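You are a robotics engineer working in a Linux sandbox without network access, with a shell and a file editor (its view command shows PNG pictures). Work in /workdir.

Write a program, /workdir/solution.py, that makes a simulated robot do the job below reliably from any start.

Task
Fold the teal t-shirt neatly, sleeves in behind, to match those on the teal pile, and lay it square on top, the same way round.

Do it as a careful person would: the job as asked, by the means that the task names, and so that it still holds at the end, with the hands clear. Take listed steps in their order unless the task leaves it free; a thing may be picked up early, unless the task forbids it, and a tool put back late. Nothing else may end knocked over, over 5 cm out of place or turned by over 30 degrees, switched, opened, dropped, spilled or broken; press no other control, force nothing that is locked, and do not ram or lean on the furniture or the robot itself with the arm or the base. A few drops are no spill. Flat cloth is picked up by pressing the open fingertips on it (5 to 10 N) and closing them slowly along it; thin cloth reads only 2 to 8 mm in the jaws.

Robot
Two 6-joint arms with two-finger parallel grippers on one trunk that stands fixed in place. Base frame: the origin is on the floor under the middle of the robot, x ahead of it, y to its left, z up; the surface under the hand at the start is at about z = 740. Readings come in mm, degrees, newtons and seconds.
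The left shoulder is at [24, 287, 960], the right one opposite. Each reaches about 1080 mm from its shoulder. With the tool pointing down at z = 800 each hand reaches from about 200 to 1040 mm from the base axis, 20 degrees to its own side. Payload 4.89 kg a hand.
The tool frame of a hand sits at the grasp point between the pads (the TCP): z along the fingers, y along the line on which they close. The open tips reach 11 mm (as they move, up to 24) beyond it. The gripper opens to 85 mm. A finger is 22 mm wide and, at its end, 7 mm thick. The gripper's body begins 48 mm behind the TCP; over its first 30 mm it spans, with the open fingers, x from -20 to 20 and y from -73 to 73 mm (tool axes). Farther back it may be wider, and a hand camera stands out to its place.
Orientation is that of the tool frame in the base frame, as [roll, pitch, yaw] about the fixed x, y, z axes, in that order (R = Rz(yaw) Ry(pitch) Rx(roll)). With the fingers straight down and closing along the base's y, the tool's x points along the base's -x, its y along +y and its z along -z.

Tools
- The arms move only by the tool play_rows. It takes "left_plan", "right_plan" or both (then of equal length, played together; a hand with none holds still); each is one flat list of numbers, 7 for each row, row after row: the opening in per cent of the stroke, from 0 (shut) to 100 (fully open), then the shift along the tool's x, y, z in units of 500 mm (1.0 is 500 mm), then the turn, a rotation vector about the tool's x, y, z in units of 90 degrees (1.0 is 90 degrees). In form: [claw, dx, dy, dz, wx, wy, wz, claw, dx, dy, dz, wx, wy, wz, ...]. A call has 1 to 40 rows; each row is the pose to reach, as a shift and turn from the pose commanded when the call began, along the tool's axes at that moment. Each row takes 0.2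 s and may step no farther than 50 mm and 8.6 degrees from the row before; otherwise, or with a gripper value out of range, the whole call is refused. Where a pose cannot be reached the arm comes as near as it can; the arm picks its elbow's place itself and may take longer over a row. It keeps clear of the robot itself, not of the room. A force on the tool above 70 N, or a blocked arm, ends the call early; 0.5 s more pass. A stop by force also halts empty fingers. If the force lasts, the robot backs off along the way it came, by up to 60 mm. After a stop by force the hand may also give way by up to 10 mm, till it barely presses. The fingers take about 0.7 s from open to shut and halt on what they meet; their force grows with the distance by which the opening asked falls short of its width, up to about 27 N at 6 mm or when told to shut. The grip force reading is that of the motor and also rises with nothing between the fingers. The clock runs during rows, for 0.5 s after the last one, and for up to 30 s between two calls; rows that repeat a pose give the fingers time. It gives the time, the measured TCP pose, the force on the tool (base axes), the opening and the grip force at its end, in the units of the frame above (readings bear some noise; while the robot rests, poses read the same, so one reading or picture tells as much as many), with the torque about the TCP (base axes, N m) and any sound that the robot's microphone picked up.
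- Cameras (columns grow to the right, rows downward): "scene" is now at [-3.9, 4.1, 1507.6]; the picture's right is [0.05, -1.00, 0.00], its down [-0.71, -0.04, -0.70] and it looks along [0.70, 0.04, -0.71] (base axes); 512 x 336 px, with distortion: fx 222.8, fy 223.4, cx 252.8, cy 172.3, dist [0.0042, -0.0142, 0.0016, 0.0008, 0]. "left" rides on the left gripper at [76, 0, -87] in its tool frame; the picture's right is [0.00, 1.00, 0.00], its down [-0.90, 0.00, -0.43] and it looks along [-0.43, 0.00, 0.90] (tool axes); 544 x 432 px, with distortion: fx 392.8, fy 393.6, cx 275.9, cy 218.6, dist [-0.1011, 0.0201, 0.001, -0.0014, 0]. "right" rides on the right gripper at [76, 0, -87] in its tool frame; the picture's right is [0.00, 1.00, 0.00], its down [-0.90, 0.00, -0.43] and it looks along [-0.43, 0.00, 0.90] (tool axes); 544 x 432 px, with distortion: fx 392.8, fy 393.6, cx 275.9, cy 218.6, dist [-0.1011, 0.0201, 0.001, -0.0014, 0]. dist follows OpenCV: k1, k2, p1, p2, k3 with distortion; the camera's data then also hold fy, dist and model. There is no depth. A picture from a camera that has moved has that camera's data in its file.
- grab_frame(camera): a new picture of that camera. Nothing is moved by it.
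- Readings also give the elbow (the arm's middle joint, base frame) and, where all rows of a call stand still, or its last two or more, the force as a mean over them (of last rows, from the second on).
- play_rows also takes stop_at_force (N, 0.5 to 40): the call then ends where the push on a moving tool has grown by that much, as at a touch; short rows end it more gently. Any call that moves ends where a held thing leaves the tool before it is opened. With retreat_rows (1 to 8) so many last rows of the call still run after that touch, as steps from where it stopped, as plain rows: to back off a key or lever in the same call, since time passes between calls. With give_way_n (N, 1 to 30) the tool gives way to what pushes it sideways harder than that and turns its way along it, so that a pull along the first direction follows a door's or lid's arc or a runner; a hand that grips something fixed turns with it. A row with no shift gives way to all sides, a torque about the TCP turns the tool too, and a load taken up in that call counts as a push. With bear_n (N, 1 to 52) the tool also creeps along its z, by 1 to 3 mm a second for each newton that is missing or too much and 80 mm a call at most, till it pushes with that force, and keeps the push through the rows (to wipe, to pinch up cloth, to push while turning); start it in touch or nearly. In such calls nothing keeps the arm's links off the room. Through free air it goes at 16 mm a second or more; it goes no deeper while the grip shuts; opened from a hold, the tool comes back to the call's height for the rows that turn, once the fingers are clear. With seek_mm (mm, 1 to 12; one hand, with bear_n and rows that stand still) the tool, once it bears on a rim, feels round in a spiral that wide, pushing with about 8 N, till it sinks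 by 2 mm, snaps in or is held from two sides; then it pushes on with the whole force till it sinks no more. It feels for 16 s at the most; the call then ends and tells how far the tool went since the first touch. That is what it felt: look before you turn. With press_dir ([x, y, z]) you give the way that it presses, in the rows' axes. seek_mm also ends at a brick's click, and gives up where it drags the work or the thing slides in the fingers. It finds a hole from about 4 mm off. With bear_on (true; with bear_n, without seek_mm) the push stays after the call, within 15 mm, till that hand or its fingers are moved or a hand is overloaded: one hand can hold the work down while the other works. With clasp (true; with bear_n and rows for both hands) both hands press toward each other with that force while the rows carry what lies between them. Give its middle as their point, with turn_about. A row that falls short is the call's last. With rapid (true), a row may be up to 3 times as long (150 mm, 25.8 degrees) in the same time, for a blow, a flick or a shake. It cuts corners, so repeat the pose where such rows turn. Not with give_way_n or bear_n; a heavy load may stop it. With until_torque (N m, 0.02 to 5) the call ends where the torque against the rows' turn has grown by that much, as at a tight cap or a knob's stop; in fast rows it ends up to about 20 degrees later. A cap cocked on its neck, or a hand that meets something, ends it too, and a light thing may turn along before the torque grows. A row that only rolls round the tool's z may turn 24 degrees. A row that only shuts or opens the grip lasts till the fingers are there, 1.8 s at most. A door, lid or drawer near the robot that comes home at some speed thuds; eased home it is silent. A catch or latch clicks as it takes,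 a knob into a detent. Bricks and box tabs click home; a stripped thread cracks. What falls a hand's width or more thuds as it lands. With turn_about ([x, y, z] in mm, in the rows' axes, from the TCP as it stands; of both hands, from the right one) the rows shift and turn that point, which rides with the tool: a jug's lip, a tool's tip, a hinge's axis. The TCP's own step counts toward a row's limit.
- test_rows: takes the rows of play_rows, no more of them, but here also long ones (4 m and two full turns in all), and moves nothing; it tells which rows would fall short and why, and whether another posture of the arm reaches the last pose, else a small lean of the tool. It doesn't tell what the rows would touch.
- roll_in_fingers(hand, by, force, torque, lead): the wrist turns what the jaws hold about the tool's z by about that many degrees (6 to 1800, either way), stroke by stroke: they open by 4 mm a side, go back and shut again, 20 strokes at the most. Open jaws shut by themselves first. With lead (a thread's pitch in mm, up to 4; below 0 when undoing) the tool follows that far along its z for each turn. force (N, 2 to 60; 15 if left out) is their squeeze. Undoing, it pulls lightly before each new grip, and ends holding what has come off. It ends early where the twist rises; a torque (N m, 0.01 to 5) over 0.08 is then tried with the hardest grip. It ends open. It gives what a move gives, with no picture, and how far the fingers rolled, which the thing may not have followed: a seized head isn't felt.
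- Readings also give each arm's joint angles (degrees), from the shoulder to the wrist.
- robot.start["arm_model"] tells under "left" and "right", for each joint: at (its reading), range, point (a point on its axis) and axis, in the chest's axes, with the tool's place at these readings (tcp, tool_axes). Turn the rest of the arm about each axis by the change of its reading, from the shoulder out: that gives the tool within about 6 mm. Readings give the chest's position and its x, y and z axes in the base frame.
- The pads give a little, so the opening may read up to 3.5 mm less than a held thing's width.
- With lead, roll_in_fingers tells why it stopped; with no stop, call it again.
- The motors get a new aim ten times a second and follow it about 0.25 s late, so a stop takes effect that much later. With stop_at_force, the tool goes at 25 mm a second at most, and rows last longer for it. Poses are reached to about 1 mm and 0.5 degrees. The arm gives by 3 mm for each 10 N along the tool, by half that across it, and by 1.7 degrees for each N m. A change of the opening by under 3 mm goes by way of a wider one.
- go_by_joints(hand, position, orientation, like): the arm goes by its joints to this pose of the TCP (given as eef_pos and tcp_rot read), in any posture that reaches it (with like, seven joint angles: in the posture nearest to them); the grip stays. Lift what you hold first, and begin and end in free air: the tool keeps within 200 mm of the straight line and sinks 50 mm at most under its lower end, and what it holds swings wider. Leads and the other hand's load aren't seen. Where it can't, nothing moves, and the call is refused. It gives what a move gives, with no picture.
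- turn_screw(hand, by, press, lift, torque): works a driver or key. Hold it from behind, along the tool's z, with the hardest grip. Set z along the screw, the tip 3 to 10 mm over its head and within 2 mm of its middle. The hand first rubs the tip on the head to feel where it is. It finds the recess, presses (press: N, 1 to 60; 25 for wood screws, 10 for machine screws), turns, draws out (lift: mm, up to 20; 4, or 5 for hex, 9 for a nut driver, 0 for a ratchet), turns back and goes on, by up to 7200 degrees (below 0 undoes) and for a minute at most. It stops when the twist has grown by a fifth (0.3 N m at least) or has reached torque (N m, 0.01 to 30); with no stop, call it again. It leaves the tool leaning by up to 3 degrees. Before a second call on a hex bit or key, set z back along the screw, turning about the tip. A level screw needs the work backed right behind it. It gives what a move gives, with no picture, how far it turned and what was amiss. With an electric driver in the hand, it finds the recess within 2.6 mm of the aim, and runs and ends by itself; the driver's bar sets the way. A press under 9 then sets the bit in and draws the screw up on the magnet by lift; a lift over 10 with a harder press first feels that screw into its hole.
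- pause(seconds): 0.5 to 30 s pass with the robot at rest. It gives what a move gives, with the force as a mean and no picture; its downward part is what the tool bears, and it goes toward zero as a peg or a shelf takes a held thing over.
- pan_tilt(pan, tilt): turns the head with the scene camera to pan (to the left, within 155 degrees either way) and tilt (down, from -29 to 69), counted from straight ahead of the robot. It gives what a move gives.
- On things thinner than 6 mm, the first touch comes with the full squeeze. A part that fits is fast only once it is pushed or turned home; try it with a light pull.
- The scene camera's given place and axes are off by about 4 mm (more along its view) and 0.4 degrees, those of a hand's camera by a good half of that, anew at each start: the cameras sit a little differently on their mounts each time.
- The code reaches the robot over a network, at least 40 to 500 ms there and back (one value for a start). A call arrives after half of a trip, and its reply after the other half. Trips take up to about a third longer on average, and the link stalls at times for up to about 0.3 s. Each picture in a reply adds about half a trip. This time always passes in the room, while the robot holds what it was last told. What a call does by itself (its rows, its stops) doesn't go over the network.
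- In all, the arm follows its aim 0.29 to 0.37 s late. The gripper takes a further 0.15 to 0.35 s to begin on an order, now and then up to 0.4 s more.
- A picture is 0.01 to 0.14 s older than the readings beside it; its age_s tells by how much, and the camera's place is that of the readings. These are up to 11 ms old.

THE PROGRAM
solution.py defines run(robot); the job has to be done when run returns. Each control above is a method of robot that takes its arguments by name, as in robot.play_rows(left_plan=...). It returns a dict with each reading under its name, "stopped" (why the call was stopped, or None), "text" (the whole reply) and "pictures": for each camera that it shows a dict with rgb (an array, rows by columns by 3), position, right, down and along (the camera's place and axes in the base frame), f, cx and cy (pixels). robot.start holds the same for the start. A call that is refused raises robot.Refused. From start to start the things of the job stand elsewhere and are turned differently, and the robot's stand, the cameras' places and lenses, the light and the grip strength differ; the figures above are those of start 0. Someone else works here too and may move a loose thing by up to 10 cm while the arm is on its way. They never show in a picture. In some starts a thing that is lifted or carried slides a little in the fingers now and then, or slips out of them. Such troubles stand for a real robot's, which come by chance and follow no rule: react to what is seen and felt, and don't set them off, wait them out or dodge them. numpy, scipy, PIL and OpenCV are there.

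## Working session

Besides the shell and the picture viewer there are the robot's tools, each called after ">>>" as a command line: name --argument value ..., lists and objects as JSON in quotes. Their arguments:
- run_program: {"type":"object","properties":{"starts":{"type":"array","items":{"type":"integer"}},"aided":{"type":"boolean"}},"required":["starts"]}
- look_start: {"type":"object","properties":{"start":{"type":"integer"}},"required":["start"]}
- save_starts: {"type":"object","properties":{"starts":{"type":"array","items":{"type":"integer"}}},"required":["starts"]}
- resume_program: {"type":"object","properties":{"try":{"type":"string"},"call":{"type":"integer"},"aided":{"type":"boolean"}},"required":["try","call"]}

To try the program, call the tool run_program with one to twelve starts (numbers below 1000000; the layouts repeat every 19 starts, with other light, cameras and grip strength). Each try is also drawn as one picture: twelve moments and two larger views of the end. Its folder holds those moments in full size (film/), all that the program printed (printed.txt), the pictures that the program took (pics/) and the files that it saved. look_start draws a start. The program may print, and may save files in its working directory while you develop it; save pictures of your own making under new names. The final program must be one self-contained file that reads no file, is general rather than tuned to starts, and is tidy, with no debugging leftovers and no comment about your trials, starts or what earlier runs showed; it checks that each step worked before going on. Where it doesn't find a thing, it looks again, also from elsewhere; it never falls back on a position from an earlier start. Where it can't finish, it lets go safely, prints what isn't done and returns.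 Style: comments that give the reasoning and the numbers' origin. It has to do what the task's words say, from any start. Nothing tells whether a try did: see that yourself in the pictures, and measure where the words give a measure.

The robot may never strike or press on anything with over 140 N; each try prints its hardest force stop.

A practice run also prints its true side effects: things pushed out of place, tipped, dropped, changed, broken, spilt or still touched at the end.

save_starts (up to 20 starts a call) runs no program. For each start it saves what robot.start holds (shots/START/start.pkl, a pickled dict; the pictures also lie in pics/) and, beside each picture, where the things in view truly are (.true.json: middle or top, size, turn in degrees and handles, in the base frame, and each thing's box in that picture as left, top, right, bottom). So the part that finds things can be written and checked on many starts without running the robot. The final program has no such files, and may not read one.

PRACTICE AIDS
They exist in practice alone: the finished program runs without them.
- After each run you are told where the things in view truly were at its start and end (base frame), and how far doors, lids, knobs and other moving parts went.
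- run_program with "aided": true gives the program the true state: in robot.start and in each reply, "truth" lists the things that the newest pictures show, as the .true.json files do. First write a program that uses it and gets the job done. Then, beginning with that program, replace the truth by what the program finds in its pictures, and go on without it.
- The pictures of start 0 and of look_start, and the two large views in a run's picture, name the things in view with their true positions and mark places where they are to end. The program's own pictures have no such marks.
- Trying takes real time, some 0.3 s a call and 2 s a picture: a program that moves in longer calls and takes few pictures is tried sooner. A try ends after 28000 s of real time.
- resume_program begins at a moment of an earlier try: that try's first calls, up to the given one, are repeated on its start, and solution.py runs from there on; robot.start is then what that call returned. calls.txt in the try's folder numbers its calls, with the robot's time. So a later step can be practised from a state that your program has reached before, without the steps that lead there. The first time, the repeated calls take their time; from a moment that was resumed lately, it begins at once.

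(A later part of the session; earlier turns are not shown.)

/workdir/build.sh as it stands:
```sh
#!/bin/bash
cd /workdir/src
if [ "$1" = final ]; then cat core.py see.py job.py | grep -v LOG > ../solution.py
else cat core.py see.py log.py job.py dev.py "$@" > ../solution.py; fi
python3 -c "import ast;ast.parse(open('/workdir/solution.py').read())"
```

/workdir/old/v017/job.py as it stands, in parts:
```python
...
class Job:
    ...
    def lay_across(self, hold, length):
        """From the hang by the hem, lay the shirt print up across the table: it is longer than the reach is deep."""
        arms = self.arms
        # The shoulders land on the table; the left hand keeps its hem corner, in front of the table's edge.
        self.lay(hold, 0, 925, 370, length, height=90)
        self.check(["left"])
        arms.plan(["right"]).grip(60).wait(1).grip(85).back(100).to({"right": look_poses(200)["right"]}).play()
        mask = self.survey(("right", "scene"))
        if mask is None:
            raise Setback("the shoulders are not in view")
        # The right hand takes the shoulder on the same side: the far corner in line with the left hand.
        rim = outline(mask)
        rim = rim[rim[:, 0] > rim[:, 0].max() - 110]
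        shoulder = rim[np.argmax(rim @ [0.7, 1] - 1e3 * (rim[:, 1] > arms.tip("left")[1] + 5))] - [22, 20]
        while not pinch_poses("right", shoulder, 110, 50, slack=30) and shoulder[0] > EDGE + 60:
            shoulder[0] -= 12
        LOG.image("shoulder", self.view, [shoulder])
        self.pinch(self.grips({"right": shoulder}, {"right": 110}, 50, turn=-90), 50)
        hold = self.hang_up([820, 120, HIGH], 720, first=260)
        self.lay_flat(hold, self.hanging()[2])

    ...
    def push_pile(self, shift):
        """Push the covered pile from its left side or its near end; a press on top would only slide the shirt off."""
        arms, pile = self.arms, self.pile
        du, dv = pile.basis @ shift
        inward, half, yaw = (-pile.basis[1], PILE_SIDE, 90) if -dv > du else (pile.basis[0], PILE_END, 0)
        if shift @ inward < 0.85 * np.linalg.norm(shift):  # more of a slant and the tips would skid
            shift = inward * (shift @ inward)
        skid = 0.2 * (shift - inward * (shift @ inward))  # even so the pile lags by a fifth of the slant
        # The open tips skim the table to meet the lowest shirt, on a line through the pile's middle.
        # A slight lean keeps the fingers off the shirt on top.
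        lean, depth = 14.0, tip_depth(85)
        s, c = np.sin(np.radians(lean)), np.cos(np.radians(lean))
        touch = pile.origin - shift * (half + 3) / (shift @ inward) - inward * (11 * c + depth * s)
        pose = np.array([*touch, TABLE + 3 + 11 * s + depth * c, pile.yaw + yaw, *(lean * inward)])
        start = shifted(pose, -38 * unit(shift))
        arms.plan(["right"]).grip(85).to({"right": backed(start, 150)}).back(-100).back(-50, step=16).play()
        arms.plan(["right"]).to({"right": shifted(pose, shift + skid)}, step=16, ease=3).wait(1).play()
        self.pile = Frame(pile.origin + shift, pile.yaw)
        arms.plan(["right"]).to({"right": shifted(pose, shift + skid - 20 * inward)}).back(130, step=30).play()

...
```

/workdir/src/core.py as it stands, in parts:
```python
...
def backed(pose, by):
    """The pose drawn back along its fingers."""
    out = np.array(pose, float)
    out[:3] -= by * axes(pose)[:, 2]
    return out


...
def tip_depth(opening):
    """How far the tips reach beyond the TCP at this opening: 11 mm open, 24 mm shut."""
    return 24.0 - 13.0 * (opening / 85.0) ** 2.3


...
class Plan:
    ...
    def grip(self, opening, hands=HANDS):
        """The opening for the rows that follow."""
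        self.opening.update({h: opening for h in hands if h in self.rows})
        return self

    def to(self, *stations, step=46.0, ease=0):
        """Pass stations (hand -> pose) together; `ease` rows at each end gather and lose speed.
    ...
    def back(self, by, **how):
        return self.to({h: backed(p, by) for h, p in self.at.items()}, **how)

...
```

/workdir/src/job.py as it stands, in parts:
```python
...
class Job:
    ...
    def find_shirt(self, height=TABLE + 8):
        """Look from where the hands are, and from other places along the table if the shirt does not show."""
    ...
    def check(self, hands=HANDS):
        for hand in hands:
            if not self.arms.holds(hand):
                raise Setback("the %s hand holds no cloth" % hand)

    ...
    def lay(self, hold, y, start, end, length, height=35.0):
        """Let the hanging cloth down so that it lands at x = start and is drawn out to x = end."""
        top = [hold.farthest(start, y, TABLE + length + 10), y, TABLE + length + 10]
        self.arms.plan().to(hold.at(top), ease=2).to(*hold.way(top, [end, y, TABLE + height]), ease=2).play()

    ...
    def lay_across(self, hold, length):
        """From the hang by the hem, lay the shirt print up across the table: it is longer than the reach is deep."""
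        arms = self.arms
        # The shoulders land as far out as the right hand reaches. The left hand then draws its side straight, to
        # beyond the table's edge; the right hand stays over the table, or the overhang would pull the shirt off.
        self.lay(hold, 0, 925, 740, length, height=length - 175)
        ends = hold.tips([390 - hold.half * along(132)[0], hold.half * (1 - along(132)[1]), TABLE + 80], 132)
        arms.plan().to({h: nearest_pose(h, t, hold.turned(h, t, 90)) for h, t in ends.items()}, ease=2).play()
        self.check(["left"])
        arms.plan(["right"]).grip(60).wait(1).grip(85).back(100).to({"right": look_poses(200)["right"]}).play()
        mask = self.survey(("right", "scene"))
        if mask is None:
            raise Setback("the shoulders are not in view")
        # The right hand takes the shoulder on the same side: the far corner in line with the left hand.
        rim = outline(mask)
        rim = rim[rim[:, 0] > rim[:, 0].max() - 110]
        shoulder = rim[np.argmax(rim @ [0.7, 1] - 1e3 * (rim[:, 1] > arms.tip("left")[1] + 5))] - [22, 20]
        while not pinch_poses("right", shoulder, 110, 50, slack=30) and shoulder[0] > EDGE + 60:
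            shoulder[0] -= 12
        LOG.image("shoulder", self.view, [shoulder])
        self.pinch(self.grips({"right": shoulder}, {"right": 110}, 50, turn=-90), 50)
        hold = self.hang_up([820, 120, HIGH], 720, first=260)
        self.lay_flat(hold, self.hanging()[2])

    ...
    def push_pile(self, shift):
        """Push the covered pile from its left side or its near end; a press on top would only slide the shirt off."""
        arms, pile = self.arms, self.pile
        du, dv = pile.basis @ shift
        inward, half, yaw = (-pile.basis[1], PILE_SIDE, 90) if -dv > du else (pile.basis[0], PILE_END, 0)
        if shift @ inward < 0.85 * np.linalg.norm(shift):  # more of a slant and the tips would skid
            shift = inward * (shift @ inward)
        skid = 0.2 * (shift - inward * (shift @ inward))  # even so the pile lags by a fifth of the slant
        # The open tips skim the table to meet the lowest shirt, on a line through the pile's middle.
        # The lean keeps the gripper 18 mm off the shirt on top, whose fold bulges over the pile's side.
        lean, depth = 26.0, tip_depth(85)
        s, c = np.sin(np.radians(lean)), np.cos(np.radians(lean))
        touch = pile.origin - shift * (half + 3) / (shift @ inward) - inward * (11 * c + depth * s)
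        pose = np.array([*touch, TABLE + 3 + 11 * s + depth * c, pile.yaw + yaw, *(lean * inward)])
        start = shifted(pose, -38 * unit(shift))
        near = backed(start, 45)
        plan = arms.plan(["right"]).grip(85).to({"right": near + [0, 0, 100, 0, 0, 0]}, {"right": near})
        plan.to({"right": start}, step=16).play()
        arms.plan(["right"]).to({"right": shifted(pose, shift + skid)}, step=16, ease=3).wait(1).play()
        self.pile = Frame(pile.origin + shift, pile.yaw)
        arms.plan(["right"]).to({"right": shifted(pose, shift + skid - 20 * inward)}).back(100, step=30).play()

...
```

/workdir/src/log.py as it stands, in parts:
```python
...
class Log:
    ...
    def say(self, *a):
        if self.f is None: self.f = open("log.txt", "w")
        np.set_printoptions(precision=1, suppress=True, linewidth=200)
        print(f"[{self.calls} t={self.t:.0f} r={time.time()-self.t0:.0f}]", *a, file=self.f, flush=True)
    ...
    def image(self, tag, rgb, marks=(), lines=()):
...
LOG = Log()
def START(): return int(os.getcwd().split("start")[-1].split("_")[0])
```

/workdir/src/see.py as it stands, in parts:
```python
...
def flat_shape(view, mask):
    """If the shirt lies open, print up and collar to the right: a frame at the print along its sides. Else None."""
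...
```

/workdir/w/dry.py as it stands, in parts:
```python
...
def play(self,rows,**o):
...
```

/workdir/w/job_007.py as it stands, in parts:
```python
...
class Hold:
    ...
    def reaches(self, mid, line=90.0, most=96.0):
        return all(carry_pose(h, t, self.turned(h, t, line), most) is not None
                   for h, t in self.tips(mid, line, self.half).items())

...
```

View /workdir/w/a.png

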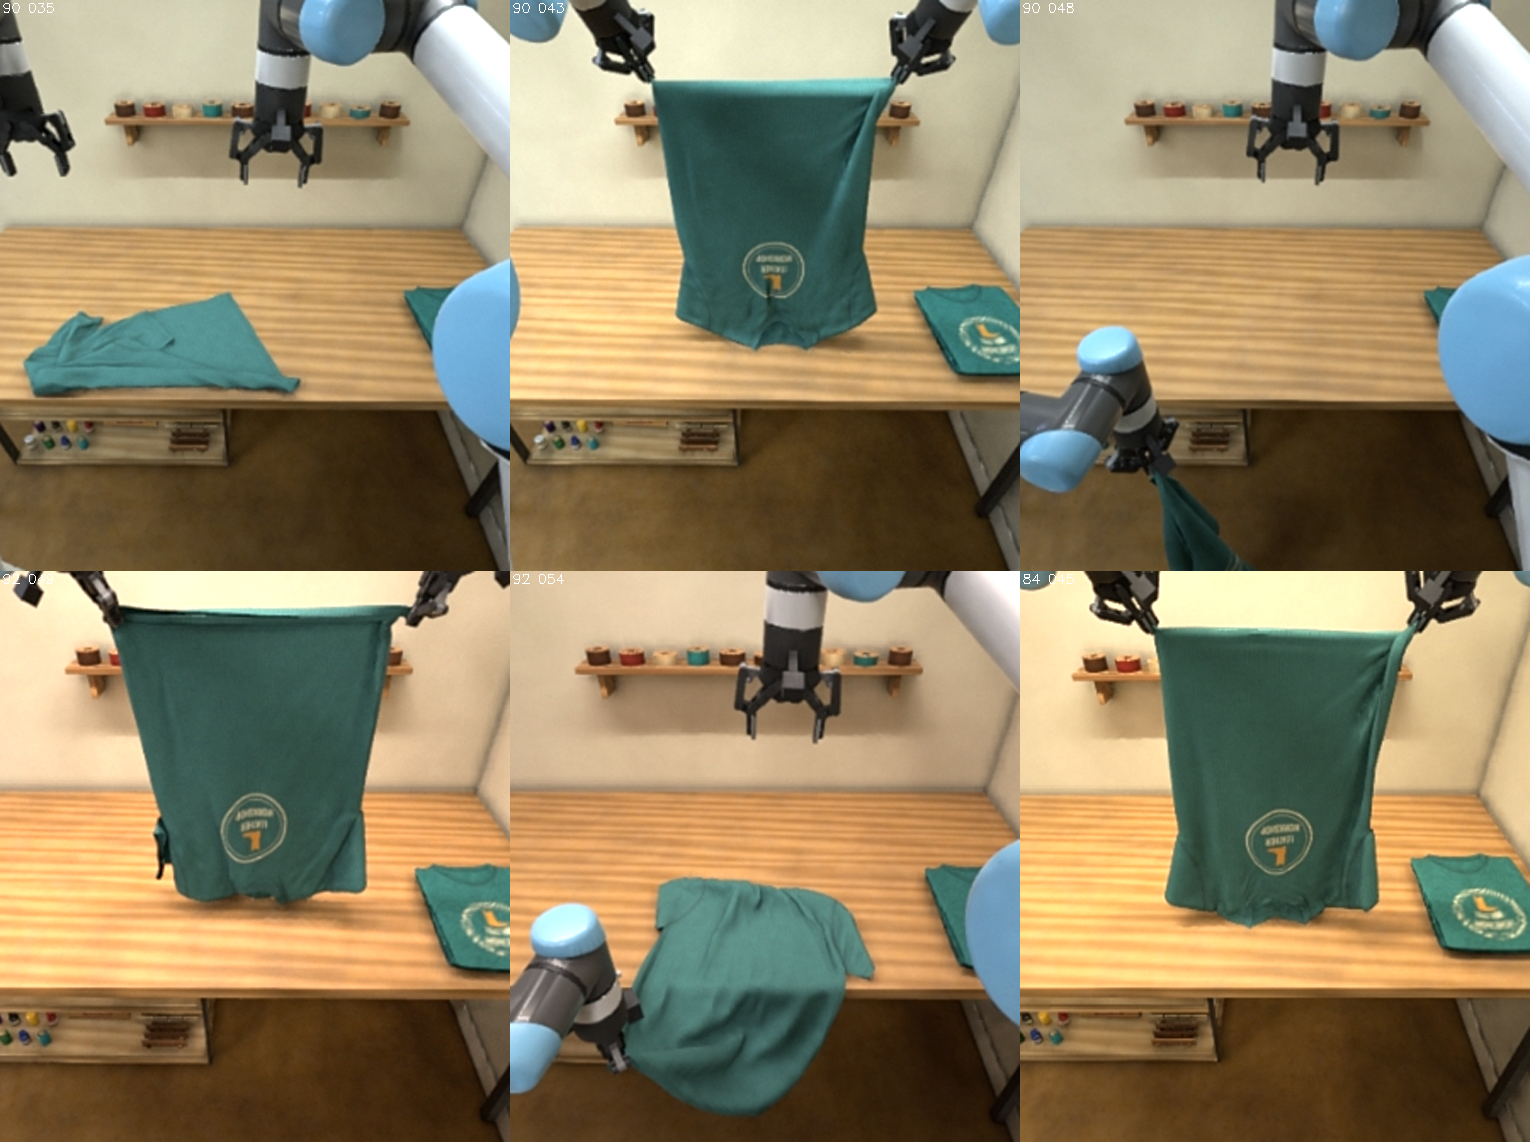

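```bash
cd /workdir && cat src/dev.py src/short.py && python3 - <<'EOF'
p='src/job.py'; s=open(p).read()
def rep(a,b):
    global s
    assert s.count(a)==1,(s.count(a),a)
    s=s.replace(a,b)
a=s.index("        # The shoulders land as far out as the right hand reaches."); b=s.index('        self.check(["left"])')
s=s[:a]+'''        # The shoulders land on the table; the left hand keeps its hem corner, in front of the table's edge.
        self.lay(hold, 0, *VARIANT(length), height=90)
'''+s[b:]
rep('''        # The lean keeps the gripper 18 mm off the shirt on top, whose fold bulges over the pile's side.
        lean, depth = 26.0, tip_depth(85)
''','''        # A slight lean keeps the gripper off the shirt on top; with more, the tips would ride up onto the lowest.
        lean, depth = 14.0, tip_depth(85)
''')
rep('''        near = backed(start, 45)
        plan = arms.plan(["right"]).grip(85).to({"right": near + [0, 0, 100, 0, 0, 0]}, {"right": near})
        plan.to({"right": start}, step=16).play()
''','''        plan = arms.plan(["right"]).grip(85).to({"right": backed(start, 150)}).to({"right": backed(start, 50)})
        plan.to({"right": start}, step=16).play()
''')
rep('''.back(100, step=30).play()''','''.back(130, step=30).play()''')
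open(p,'w').write(s)
EOF
cat > src/var.py <<'EOF'


def VARIANT(length):
    k = START() % 3
    full = 672 if length > 612 else length
    LOG.say("variant", k, length)
    return [(935, min(1072 - full, 470), full), (965, min(1102 - full, 470), full), (965, 400, length)][k]


class Done(BaseException):
    pass


_flat = Job.lay_flat
def _lay_flat(self, hold, faces):
    _flat(self, hold, faces)
    mask = self.find_shirt()
    LOG.say("RESULT", flat_shape(self.view, mask) is not None)
    LOG.image("result", self.view)
    raise Done()
Job.lay_flat = _lay_flat
PATIENCE = 150.0
_run0 = run
def run(robot):
    try:
        _run0(robot)
    except Done:
        pass
EOF
./build.sh var.py && for k in 0 1 2; do python3 w/dry.py $k; grep -A12 variant /tmp/dry_start$k/log.txt | cut -c1-120; tail -2 /tmp/dry_start$k/log.txt; done
```

```text
_run = run
def run(robot):
    try: _run(robot)
    except Exception:
        import traceback
        LOG.say(traceback.format_exc()); print("EXC", traceback.format_exc().splitlines()[-1][:80])
    LOG.say("end")

PATIENCE = 430.0
cpu 1.1
[19 t=67 r=1] variant 0 645
[19 t=67 r=1]       27 gap/span/roll/low/wall/lean [283. 780.  71. 832.  16.  63.]
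[20 t=73 r=1]       14 gap/span/roll/low/wall/lean [255. 780.  71. 832.  55.   6.]
[21 t=77 r=1] pinch {'right': array([829.7, 203.1, 762.9,  20. ,  22.6,   8.2])}
[21 t=77 r=1]       16 gap/span/roll/low/wall/lean [152. 790.  51. 760. 131.  24.]
[22 t=81 r=1]       19 gap/span/roll/low/wall/lean [156. 790.  51. 759. 222.  24.]
[23 t=85 r=1]   shut [(array([831.3, 203.7, 759.2]), 4.0, 25.0)]
[23 t=85 r=1]       22 gap/span/roll/low/wall/lean [157. 788.  83. 774.  64.  42.]
[24 t=91 r=1]       4 gap/span/roll/low/wall/lean [353. 769.  80. 902.  55.  42.]
[25 t=92 r=1]   taut 500
[25 t=92 r=1]       28 gap/span/roll/low/wall/lean [320. 785.  85. 777.  34.  78.]
[26 t=98 r=1]   let go [(array([590., 373., 775.]), 4.0, 25.0), (array([ 590., -119.,  775.]), 4.0, 25.0)]
[26 t=98 r=1]       15 gap/span/roll/low/wall/lean [235. 777.  85. 777.  93.   3.]
[27 t=102 r=1] shape [813.3  29.2] 270.0 643.0 409.0 216.0 -219.0
[27 t=102 r=1] RESULT True
cpu 1.1
[19 t=67 r=1] variant 1 645
[19 t=67 r=1]       27 gap/span/roll/low/wall/lean [283. 784.  70. 832. 107.  69.]
[20 t=74 r=1]       14 gap/span/roll/low/wall/lean [253. 780.  70. 832. 157.   6.]
[21 t=77 r=1] pinch {'right': array([829.7, 203.1, 762.9,  20. ,  22.6,   8.2])}
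[21 t=77 r=1]       16 gap/span/roll/low/wall/lean [127. 790.  50. 760. 232.  24.]
[22 t=81 r=1]       19 gap/span/roll/low/wall/lean [128. 790.  50. 759. 323.  24.]
[23 t=86 r=1]   shut [(array([831.3, 203.7, 759.2]), 4.0, 25.0)]
[23 t=86 r=1]       21 gap/span/roll/low/wall/lean [129. 787.  84. 775. 171.  42.]
[24 t=91 r=1]       4 gap/span/roll/low/wall/lean [347. 770.  81. 902. 160.  42.]
[25 t=92 r=1]   taut 471
[25 t=92 r=1]       28 gap/span/roll/low/wall/lean [310. 784.  84. 777. 135.  75.]
[26 t=98 r=1]   let go [(array([590. , 331.7, 775. ]), 4.0, 25.0), (array([ 590. , -131.7,  775. ]), 4.0, 25.0)]
[26 t=98 r=1]       15 gap/span/roll/low/wall/lean [233. 781.  84. 777. 187.   0.]
[27 t=102 r=1] shape [823.3  29.2] 270.0 643.0 409.0 216.0 -219.0
[27 t=102 r=1] RESULT True
cpu 1.1
[19 t=67 r=1] variant 2 645
[19 t=67 r=1]       27 gap/span/roll/low/wall/lean [283. 777.  71. 832.  -3.  66.]
[20 t=73 r=1]       14 gap/span/roll/low/wall/lean [255. 780.  71. 832.  46.   6.]
[21 t=77 r=1] pinch {'right': array([829.7, 203.1, 762.9,  20. ,  22.6,   8.2])}
[21 t=77 r=1]       16 gap/span/roll/low/wall/lean [152. 790.  51. 760. 122.  24.]
[22 t=81 r=1]       19 gap/span/roll/low/wall/lean [156. 790.  51. 759. 213.  24.]
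[23 t=85 r=1]   shut [(array([831.3, 203.7, 759.2]), 4.0, 25.0)]
[23 t=85 r=1]       22 gap/span/roll/low/wall/lean [157. 788.  83. 774.  55.  42.]
[24 t=90 r=1]       4 gap/span/roll/low/wall/lean [353. 769.  80. 902.  46.  42.]
[25 t=91 r=1]   taut 500
[25 t=91 r=1]       25 gap/span/roll/low/wall/lean [321. 781.  86. 774.  48.  40.]
[26 t=97 r=1]   let go [(array([1020.,  382.,  775.]), 4.0, 25.0), (array([1020., -110.,  775.]), 4.0, 25.0)]
[26 t=97 r=1]       17 gap/span/roll/low/wall/lean [235. 781.  78. 774.  44.  30.]
[27 t=101 r=1] shape [830.8  29.2] 270.0 643.0 409.0 216.0 -219.0
[27 t=101 r=1] RESULT True
```

>>> run_program --starts '[115,116,117,118,119,120,121,122,123,124,125,126]'

```text
start 115: the program ran to its end; ended at 125 s after 48 calls; force stops 0; side effects: none; picture: runs/019_start115/film.png
truly, at the start (base frame, mm): teal t-shirt middle [810.0, -39.0, 761.0], its own corners (two of the hem, then the upper outer ends) [[691.0, -181.0, 742.0], [732.0, -225.0, 742.0], [895.0, -40.0, 786.0], [755.0, -91.0, 767.0]], the middle of its top edge [799.0, 135.0, 767.0], 24% lying open; folded teal t-shirt middle [862.0, -488.0, 769.0], turned -88.0 degrees; folded teal t-shirt middle [880.0, -494.0, 749.0], turned -91.0 degrees
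truly, at the end (base frame, mm): teal t-shirt middle [766.0, 78.0, 744.0], its own corners (two of the hem, then the upper outer ends) [[885.0, 414.0, 742.0], [578.0, 368.0, 700.0], [695.0, -99.0, 758.0], [871.0, -42.0, 741.0]], the middle of its top edge [772.0, -220.0, 742.0], 72% lying open

start 116: the program ran to its end; ended at 131 s after 48 calls; force stops 0; side effects: none; picture: runs/019_start116/film.png
truly, at the start (base frame, mm): teal t-shirt middle [799.0, -152.0, 761.0], its own corners (two of the hem, then the upper outer ends) [[705.0, -310.0, 742.0], [752.0, -348.0, 742.0], [884.0, -139.0, 786.0], [753.0, -212.0, 767.0]], the middle of its top edge [761.0, 18.0, 767.0], 24% lying open; folded teal t-shirt middle [815.0, -584.0, 769.0], turned -91.0 degrees; folded teal t-shirt middle [832.0, -593.0, 749.0], turned -93.0 degrees
truly, at the end (base frame, mm): teal t-shirt middle [780.0, 57.0, 745.0], its own corners (two of the hem, then the upper outer ends) [[974.0, 408.0, 742.0], [571.0, 353.0, 719.0], [695.0, -125.0, 755.0], [890.0, -76.0, 741.0]], the middle of its top edge [768.0, -243.0, 742.0], 76% lying open

start 117: the program ran to its end; ended at 134 s after 48 calls; force stops 0; side effects: none; picture: runs/019_start117/film.png
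truly, at the start (base frame, mm): teal t-shirt middle [801.0, -94.0, 761.0], its own corners (two of the hem, then the upper outer ends) [[637.0, -180.0, 742.0], [658.0, -237.0, 742.0], [879.0, -128.0, 786.0], [730.0, -121.0, 767.0]], the middle of its top edge [857.0, 71.0, 767.0], 24% lying open; folded teal t-shirt middle [798.0, -526.0, 769.0], turned -89.0 degrees; folded teal t-shirt middle [816.0, -533.0, 749.0], turned -92.0 degrees
truly, at the end (base frame, mm): teal t-shirt middle [785.0, 62.0, 746.0], its own corners (two of the hem, then the upper outer ends) [[927.0, 404.0, 742.0], [575.0, 369.0, 705.0], [636.0, -164.0, 752.0], [838.0, -43.0, 741.0]], the middle of its top edge [831.0, -203.0, 742.0], 73% lying open

start 118: the program ran to its end; ended at 139 s after 49 calls; force stops 0; side effects: none; picture: runs/019_start118/film.png
truly, at the start (base frame, mm): teal t-shirt middle [797.0, -16.0, 761.0], its own corners (two of the hem, then the upper outer ends) [[712.0, -180.0, 742.0], [761.0, -215.0, 742.0], [881.0, 1.0, 786.0], [755.0, -79.0, 767.0]], the middle of its top edge [749.0, 151.0, 767.0], 24% lying open; folded teal t-shirt middle [891.0, -483.0, 769.0], turned -87.0 degrees; folded teal t-shirt middle [907.0, -487.0, 749.0], turned -90.0 degrees
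truly, at the end (base frame, mm): teal t-shirt middle [748.0, 60.0, 742.0], its own corners (two of the hem, then the upper outer ends) [[970.0, 411.0, 742.0], [581.0, 393.0, 673.0], [723.0, -87.0, 752.0], [913.0, -108.0, 741.0]], the middle of its top edge [700.0, -239.0, 742.0], 76% lying open

start 119: the program ran to its end; ended at 121 s after 49 calls; force stops 0; side effects: none; picture: runs/019_start119/film.png
truly, at the start (base frame, mm): teal t-shirt middle [837.0, -22.0, 761.0], its own corners (two of the hem, then the upper outer ends) [[675.0, -111.0, 742.0], [697.0, -167.0, 742.0], [916.0, -54.0, 786.0], [767.0, -50.0, 767.0]], the middle of its top edge [890.0, 144.0, 767.0], 24% lying open; folded teal t-shirt middle [799.0, -488.0, 769.0], turned -90.0 degrees
truly, at the end (base frame, mm): teal t-shirt middle [754.0, 53.0, 742.0], its own corners (two of the hem, then the upper outer ends) [[985.0, 394.0, 742.0], [573.0, 391.0, 695.0], [644.0, -66.0, 747.0], [882.0, -107.0, 741.0]], the middle of its top edge [760.0, -164.0, 758.0], 71% lying open

start 120: the program ran to its end; ended at 114 s after 48 calls; force stops 0; side effects: none; picture: runs/019_start120/film.png
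truly, at the start (base frame, mm): teal t-shirt middle [831.0, -27.0, 761.0], its own corners (two of the hem, then the upper outer ends) [[738.0, -186.0, 742.0], [785.0, -223.0, 742.0], [915.0, -13.0, 786.0], [785.0, -87.0, 767.0]], the middle of its top edge [791.0, 143.0, 767.0], 24% lying open
truly, at the end (base frame, mm): teal t-shirt middle [776.0, 87.0, 746.0], its own corners (two of the hem, then the upper outer ends) [[951.0, 437.0, 742.0], [568.0, 388.0, 701.0], [565.0, -149.0, 735.0], [851.0, -22.0, 741.0]], the middle of its top edge [800.0, -175.0, 742.0], 71% lying open

start 121: the program ran to its end; ended at 120 s after 48 calls; force stops 0; side effects: none; picture: runs/019_start121/film.png
truly, at the start (base frame, mm): teal t-shirt middle [792.0, -7.0, 761.0], its own corners (two of the hem, then the upper outer ends) [[641.0, -113.0, 742.0], [669.0, -167.0, 742.0], [875.0, -30.0, 786.0], [726.0, -43.0, 767.0]], the middle of its top edge [826.0, 164.0, 767.0], 24% lying open; folded teal t-shirt middle [824.0, -484.0, 769.0], turned -88.0 degrees; folded teal t-shirt middle [842.0, -489.0, 749.0], turned -90.0 degrees
truly, at the end (base frame, mm): teal t-shirt middle [763.0, 63.0, 745.0], its own corners (two of the hem, then the upper outer ends) [[983.0, 412.0, 747.0], [570.0, 377.0, 695.0], [627.0, -90.0, 767.0], [802.0, -71.0, 741.0]], the middle of its top edge [794.0, -53.0, 751.0], 65% lying open

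start 122: the program ran to its end; ended at 155 s after 51 calls; force stops 0; side effects: none; picture: runs/019_start122/film.png
truly, at the start (base frame, mm): teal t-shirt middle [774.0, -16.0, 761.0], its own corners (two of the hem, then the upper outer ends) [[646.0, -148.0, 742.0], [683.0, -196.0, 742.0], [859.0, -23.0, 786.0], [715.0, -63.0, 767.0]], the middle of its top edge [776.0, 159.0, 767.0], 24% lying open; folded teal t-shirt middle [847.0, -490.0, 769.0], turned -89.0 degrees; folded teal t-shirt middle [864.0, -497.0, 749.0], turned -92.0 degrees
truly, at the end (base frame, mm): teal t-shirt middle [779.0, 79.0, 738.0], its own corners (two of the hem, then the upper outer ends) [[960.0, 444.0, 742.0], [572.0, 390.0, 706.0], [567.0, -124.0, 616.0], [823.0, -38.0, 741.0]], the middle of its top edge [818.0, -220.0, 742.0], 76% lying open

start 123: the program ran to its end; ended at 128 s after 48 calls; force stops 0; side effects: none; picture: runs/019_start123/film.png
truly, at the start (base frame, mm): teal t-shirt middle [776.0, -53.0, 761.0], its own corners (two of the hem, then the upper outer ends) [[658.0, -195.0, 742.0], [698.0, -240.0, 742.0], [861.0, -54.0, 786.0], [721.0, -105.0, 767.0]], the middle of its top edge [765.0, 120.0, 767.0], 24% lying open
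truly, at the end (base frame, mm): teal t-shirt middle [771.0, 57.0, 748.0], its own corners (two of the hem, then the upper outer ends) [[1015.0, 378.0, 742.0], [579.0, 363.0, 719.0], [603.0, -37.0, 747.0], [829.0, -59.0, 741.0]], the middle of its top edge [823.0, -159.0, 742.0], 68% lying open

start 124: the program ran to its end; ended at 132 s after 49 calls; force stops 0; side effects: none; picture: runs/019_start124/film.png
truly, at the start (base frame, mm): teal t-shirt middle [813.0, -34.0, 761.0], its own corners (two of the hem, then the upper outer ends) [[747.0, -206.0, 742.0], [800.0, -235.0, 742.0], [894.0, -7.0, 786.0], [778.0, -100.0, 767.0]], the middle of its top edge [746.0, 127.0, 767.0], 24% lying open; folded teal t-shirt middle [836.0, -480.0, 769.0], turned -87.0 degrees; folded teal t-shirt middle [852.0, -484.0, 749.0], turned -90.0 degrees
truly, at the end (base frame, mm): teal t-shirt middle [779.0, 79.0, 746.0], its own corners (two of the hem, then the upper outer ends) [[918.0, 421.0, 742.0], [572.0, 367.0, 716.0], [613.0, -107.0, 755.0], [859.0, -41.0, 741.0]], the middle of its top edge [818.0, -160.0, 742.0], 72% lying open

start 125: the program ran to its end; ended at 121 s after 47 calls; force stops 0; side effects: none; picture: runs/019_start125/film.png
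truly, at the start (base frame, mm): teal t-shirt middle [785.0, -76.0, 761.0], its own corners (two of the hem, then the upper outer ends) [[677.0, -226.0, 742.0], [721.0, -268.0, 742.0], [870.0, -71.0, 786.0], [734.0, -132.0, 767.0]], the middle of its top edge [761.0, 97.0, 767.0], 24% lying open; folded teal t-shirt middle [870.0, -526.0, 769.0], turned -91.0 degrees; folded teal t-shirt middle [887.0, -536.0, 749.0], turned -94.0 degrees
truly, at the end (base frame, mm): teal t-shirt middle [763.0, 48.0, 743.0], its own corners (two of the hem, then the upper outer ends) [[898.0, 340.0, 744.0], [575.0, 370.0, 697.0], [643.0, -150.0, 751.0], [862.0, -77.0, 741.0]], the middle of its top edge [754.0, -254.0, 742.0], 73% lying open

start 126: the program ran to its end; ended at 118 s after 48 calls; force stops 0; side effects: none; picture: runs/019_start126/film.png
truly, at the start (base frame, mm): teal t-shirt middle [859.0, -134.0, 761.0], its own corners (two of the hem, then the upper outer ends) [[750.0, -283.0, 742.0], [793.0, -325.0, 742.0], [945.0, -130.0, 786.0], [808.0, -189.0, 767.0]], the middle of its top edge [838.0, 39.0, 767.0], 24% lying open; folded teal t-shirt middle [868.0, -576.0, 769.0], turned -91.0 degrees; folded teal t-shirt middle [885.0, -585.0, 749.0], turned -93.0 degrees
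truly, at the end (base frame, mm): teal t-shirt middle [746.0, 35.0, 744.0], its own corners (two of the hem, then the upper outer ends) [[960.0, 373.0, 751.0], [580.0, 355.0, 687.0], [630.0, -82.0, 746.0], [851.0, -122.0, 741.0]], the middle of its top edge [782.0, -159.0, 744.0], 63% lying open
```

```bash
cd /workdir && for k in 117 120 123 126 115 118 121 124 116 119 122 125; do echo "$k $(grep -h 'variant\|RESULT\|SETBACK' runs/019_start$k/log.txt | cut -d']' -f2 | tr '\n' ' ') $(grep -h 'taut' runs/019_start$k/log.txt | tail -1 | cut -d']' -f2) $(grep -h 'hang ' runs/019_start$k/log.txt | tail -1 | cut -d']' -f2)"; done; python3 - <<'EOF'
import cv2,glob,numpy as np
rows=[]
for ks in ([117,120,123,126],[115,118,121,124],[116,119,122,125]):
    a=[];b=[]
    for k in ks:
        for tag,out,box in (('shoulder',a,(110,340,240,560)),('result',b,(110,340,200,520))):
            f=sorted(glob.glob(f'runs/019_start{k}/v*_{tag}.png'))[-1]
            im=cv2.convertScaleAbs(cv2.imread(f),alpha=1.4)
            if tag=='shoulder':
                for x in (585,925): cv2.line(im,(0,int((1350-x)/2.5)),(740,int((1350-x)/2.5)),(90,90,90),1)
            im=cv2.resize(im[box[0]:box[1],box[2]:box[3]],None,fx=1.15,fy=1.0)
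            cv2.putText(im,f'{k} v{k%3}',(2,12),0,.45,(255,255,255),1); out.append(im)
    rows+= [np.hstack(a),np.hstack(b)]
cv2.imwrite('w/a.png',np.vstack(rows))
EOF
```

```text
117  variant 0 644.0  RESULT True     taut 550    hang 616.0 592.0 0.0
120  variant 0 648.0  RESULT True     taut 573    hang 608.0 572.0 0.0
123  variant 0 644.0  RESULT False     taut 502    hang 624.0 532.0 0.0
126  variant 0 644.0  RESULT False     taut 518    hang 604.0 524.0 0.0
115  variant 1 648.0  RESULT True     taut 552    hang 568.0 592.0 0.0
118  variant 1 644.0  RESULT False     taut 605    hang 560.0 624.0 0.0
121  variant 1 644.0  RESULT False     taut 530    hang 624.0 592.0 0.0
124  variant 1 644.0  RESULT True     taut 519    hang 624.0 544.0 0.0
116  variant 2 644.0  RESULT True     taut 563    hang 588.0 616.0 0.0
119  variant 2 644.0  RESULT True     taut 545    hang 580.0 548.0 0.0
122  variant 2 644.0  RESULT True     taut 565    hang 608.0 604.0 0.0
125  variant 2 644.0  RESULT True     taut 548    hang 600.0 588.0 0.0
```

View /workdir/w/a.png

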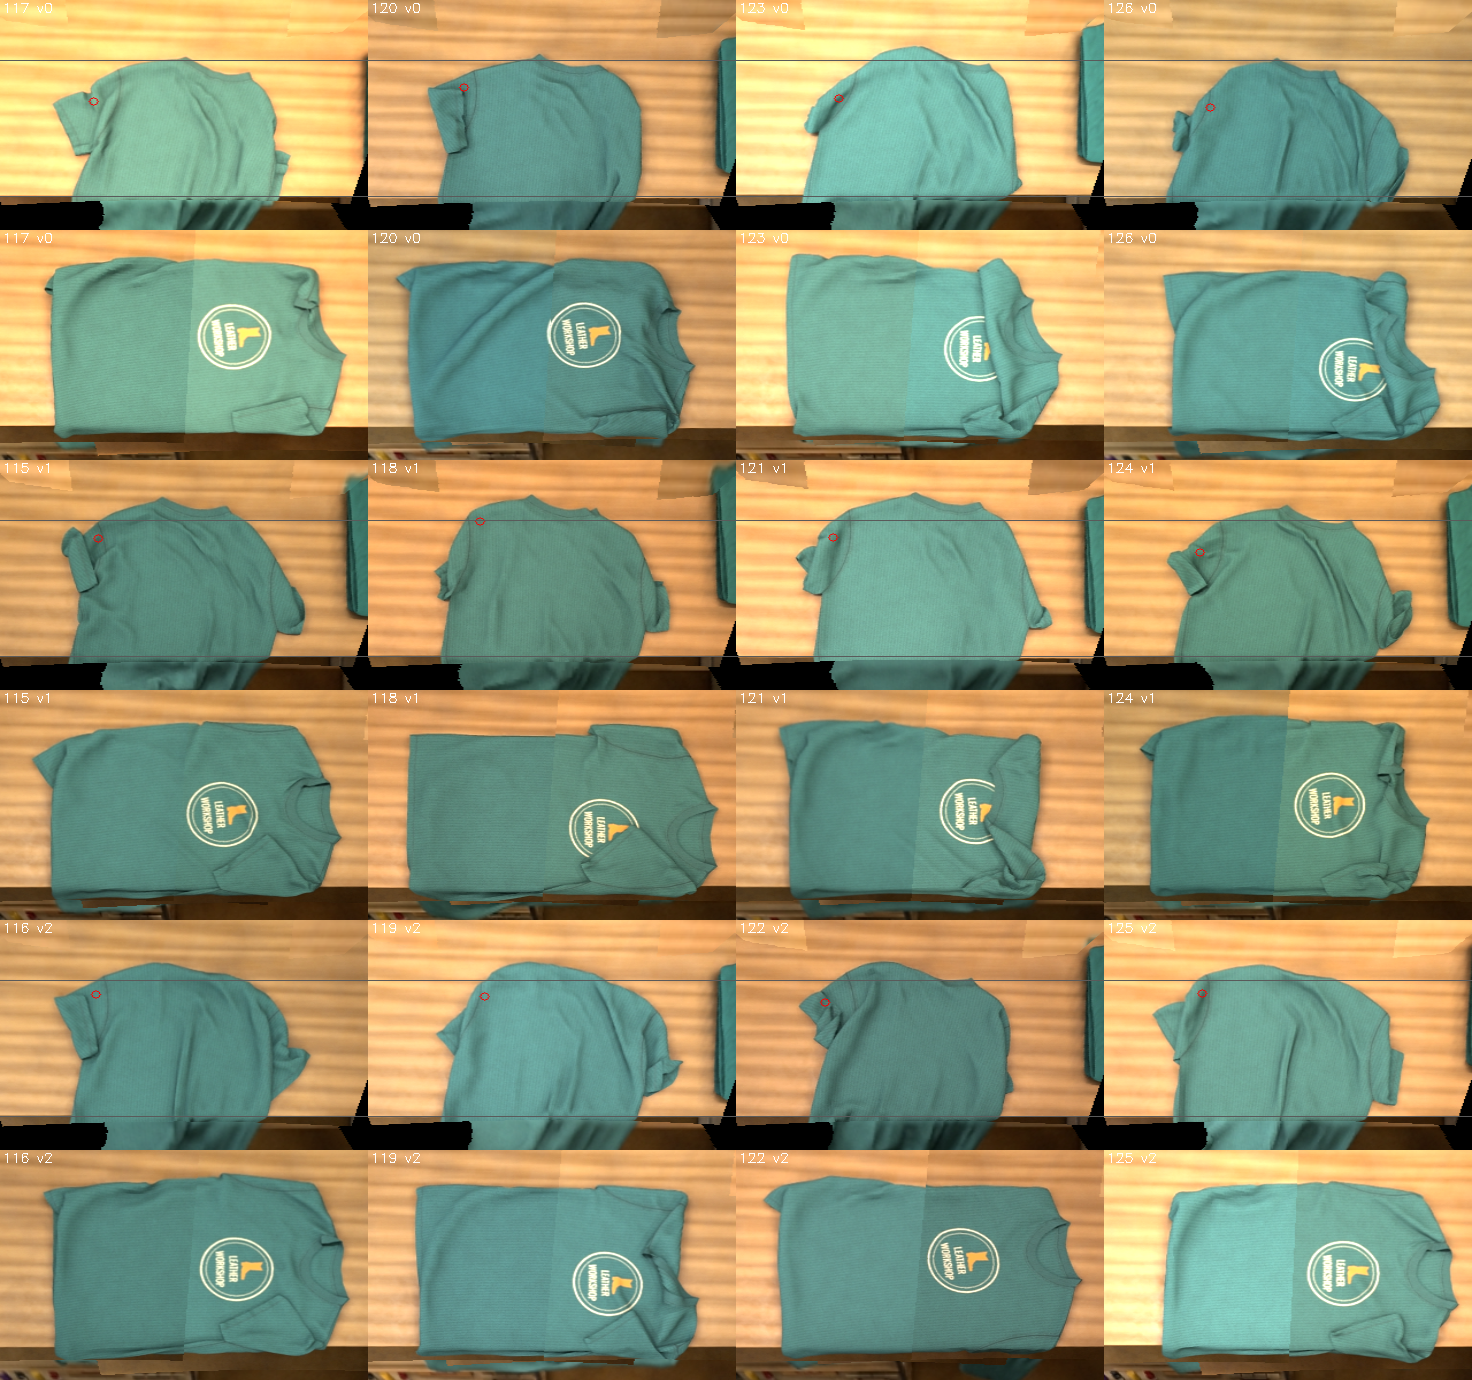

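```bash
cd /workdir && python3 - <<'EOF'
import cv2,glob,numpy as np,re
rows=[]
for ks in ([72,73,74,75],[76,77,78,79],[80,81,82,83]):
    a=[];b=[]
    for k in ks:
        L=open(f'runs/016_start{k}/log.txt').read()
        t=re.findall(r'taut (\d+)',L)
        fs=sorted(glob.glob(f'runs/016_start{k}/v*_*.png'))
        sh=[f for f in fs if 'shoulder' in f]
        if not sh: sh=[fs[0]]
        f0=sh[0]; f1=[f for f in fs if f>f0 and 'hang' not in f][0]
        for f,out,box in ((f0,a,(110,340,240,560)),(f1,b,(110,340,200,520))):
            im=cv2.convertScaleAbs(cv2.imread(f),alpha=1.4)
            if out is a:
                for x in (585,925): cv2.line(im,(0,int((1350-x)/2.5)),(740,int((1350-x)/2.5)),(90,90,90),1)
            im=cv2.resize(im[box[0]:box[1],box[2]:box[3]],None,fx=1.15,fy=1.0)
            cv2.putText(im,f'{k} {f.split("/")[-1][:-4]} {t}',(2,12),0,.4,(255,255,255),1); out.append(im)
    rows+= [np.hstack(a),np.hstack(b)]
cv2.imwrite('w/a.png',np.vstack(rows))
EOF
```

```text
(no output)
```

View /workdir/w/a.png

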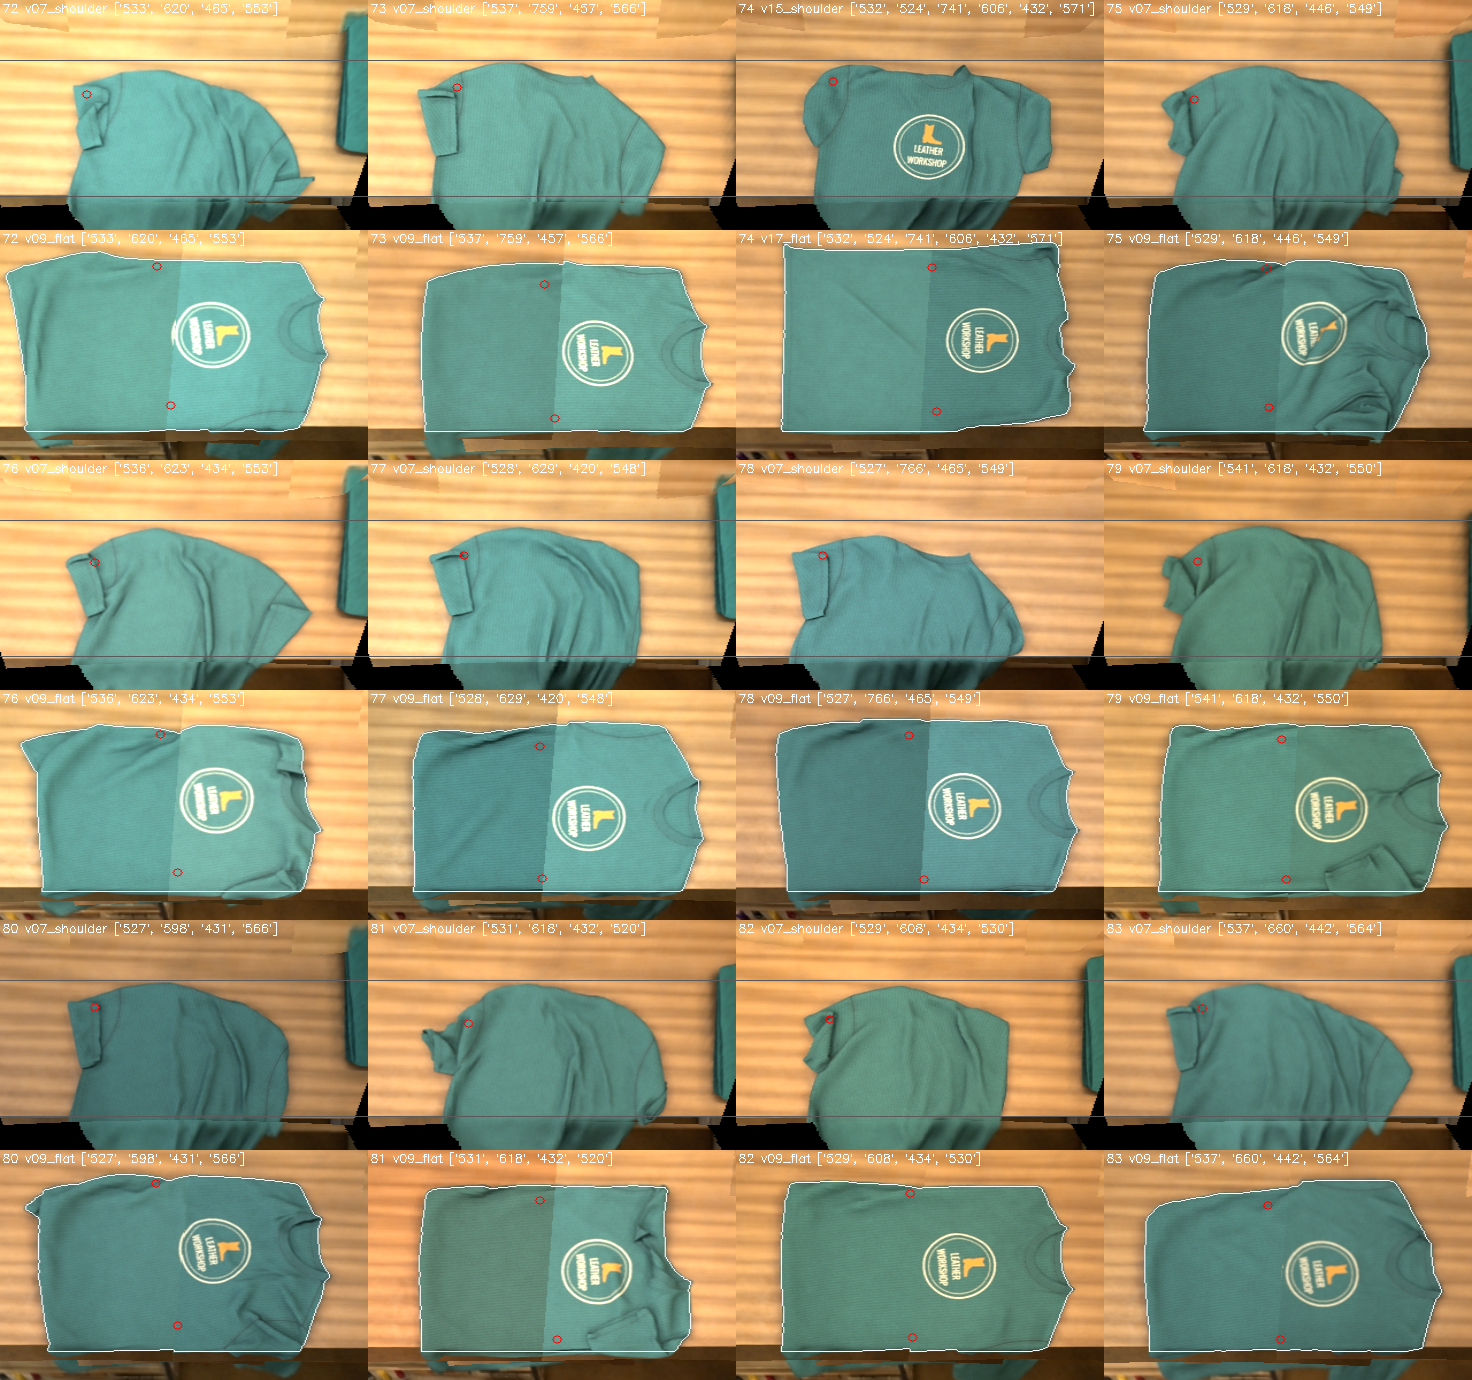

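```bash
cd /workdir && python3 - <<'EOF'
p='src/job.py'; s=open(p).read()
def rep(a,b):
    global s
    assert s.count(a)==1,(s.count(a),a)
    s=s.replace(a,b)
rep('''        # The shoulders land on the table; the left hand keeps its hem corner, in front of the table's edge.
        self.lay(hold, 0, *VARIANT(length), height=90)
''','''        # Over half of it lands on the table, and the drag draws the sleeves out from under the shoulders.
        # The left hand keeps its hem corner, in front of the table's edge; a shorter hang is drawn less far.
        self.lay(hold, 0, 940, max(380, 1010 - length), length, height=90)
''')
open(p,'w').write(s)
EOF
cat > src/var.py <<'EOF'


class Done(BaseException):
    pass


_lay = Job.lay
def _lay2(self, hold, y, start, end, length, height=35.0):
    _lay(self, hold, y, 720 if height == 90 and START() % 3 == 0 else start, end, length, height)
Job.lay = _lay2

def finish(self):
    mask = self.find_shirt()
    LOG.say("RESULT", flat_shape(self.view, mask) is not None)
    LOG.image("result", self.view)
    raise Done()

_flat = Job.lay_flat
def _lay_flat(self, hold, faces):
    _flat(self, hold, faces)
    finish(self)
Job.lay_flat = _lay_flat
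_free = Job.free_hands
def _free2(self):
    _free(self)
    if START() % 3 == 0: finish(self)
Job.free_hands = _free2
PATIENCE = 140.0
ATTEMPTS = 2
_run0 = run
def run(robot):
    try:
        _run0(robot)
    except Done:
        pass
EOF
./build.sh var.py && for k in 0 1; do python3 w/dry.py $k; tail -2 /tmp/dry_start$k/log.txt; done
```

```text
cpu 1.0
[27 t=101 r=1] shape [813.3  29.2] 270.0 643.0 409.0 216.0 -219.0
[27 t=101 r=1] RESULT True
cpu 1.0
[27 t=102 r=1] shape [823.3  29.2] 270.0 643.0 409.0 216.0 -219.0
[27 t=102 r=1] RESULT True
```

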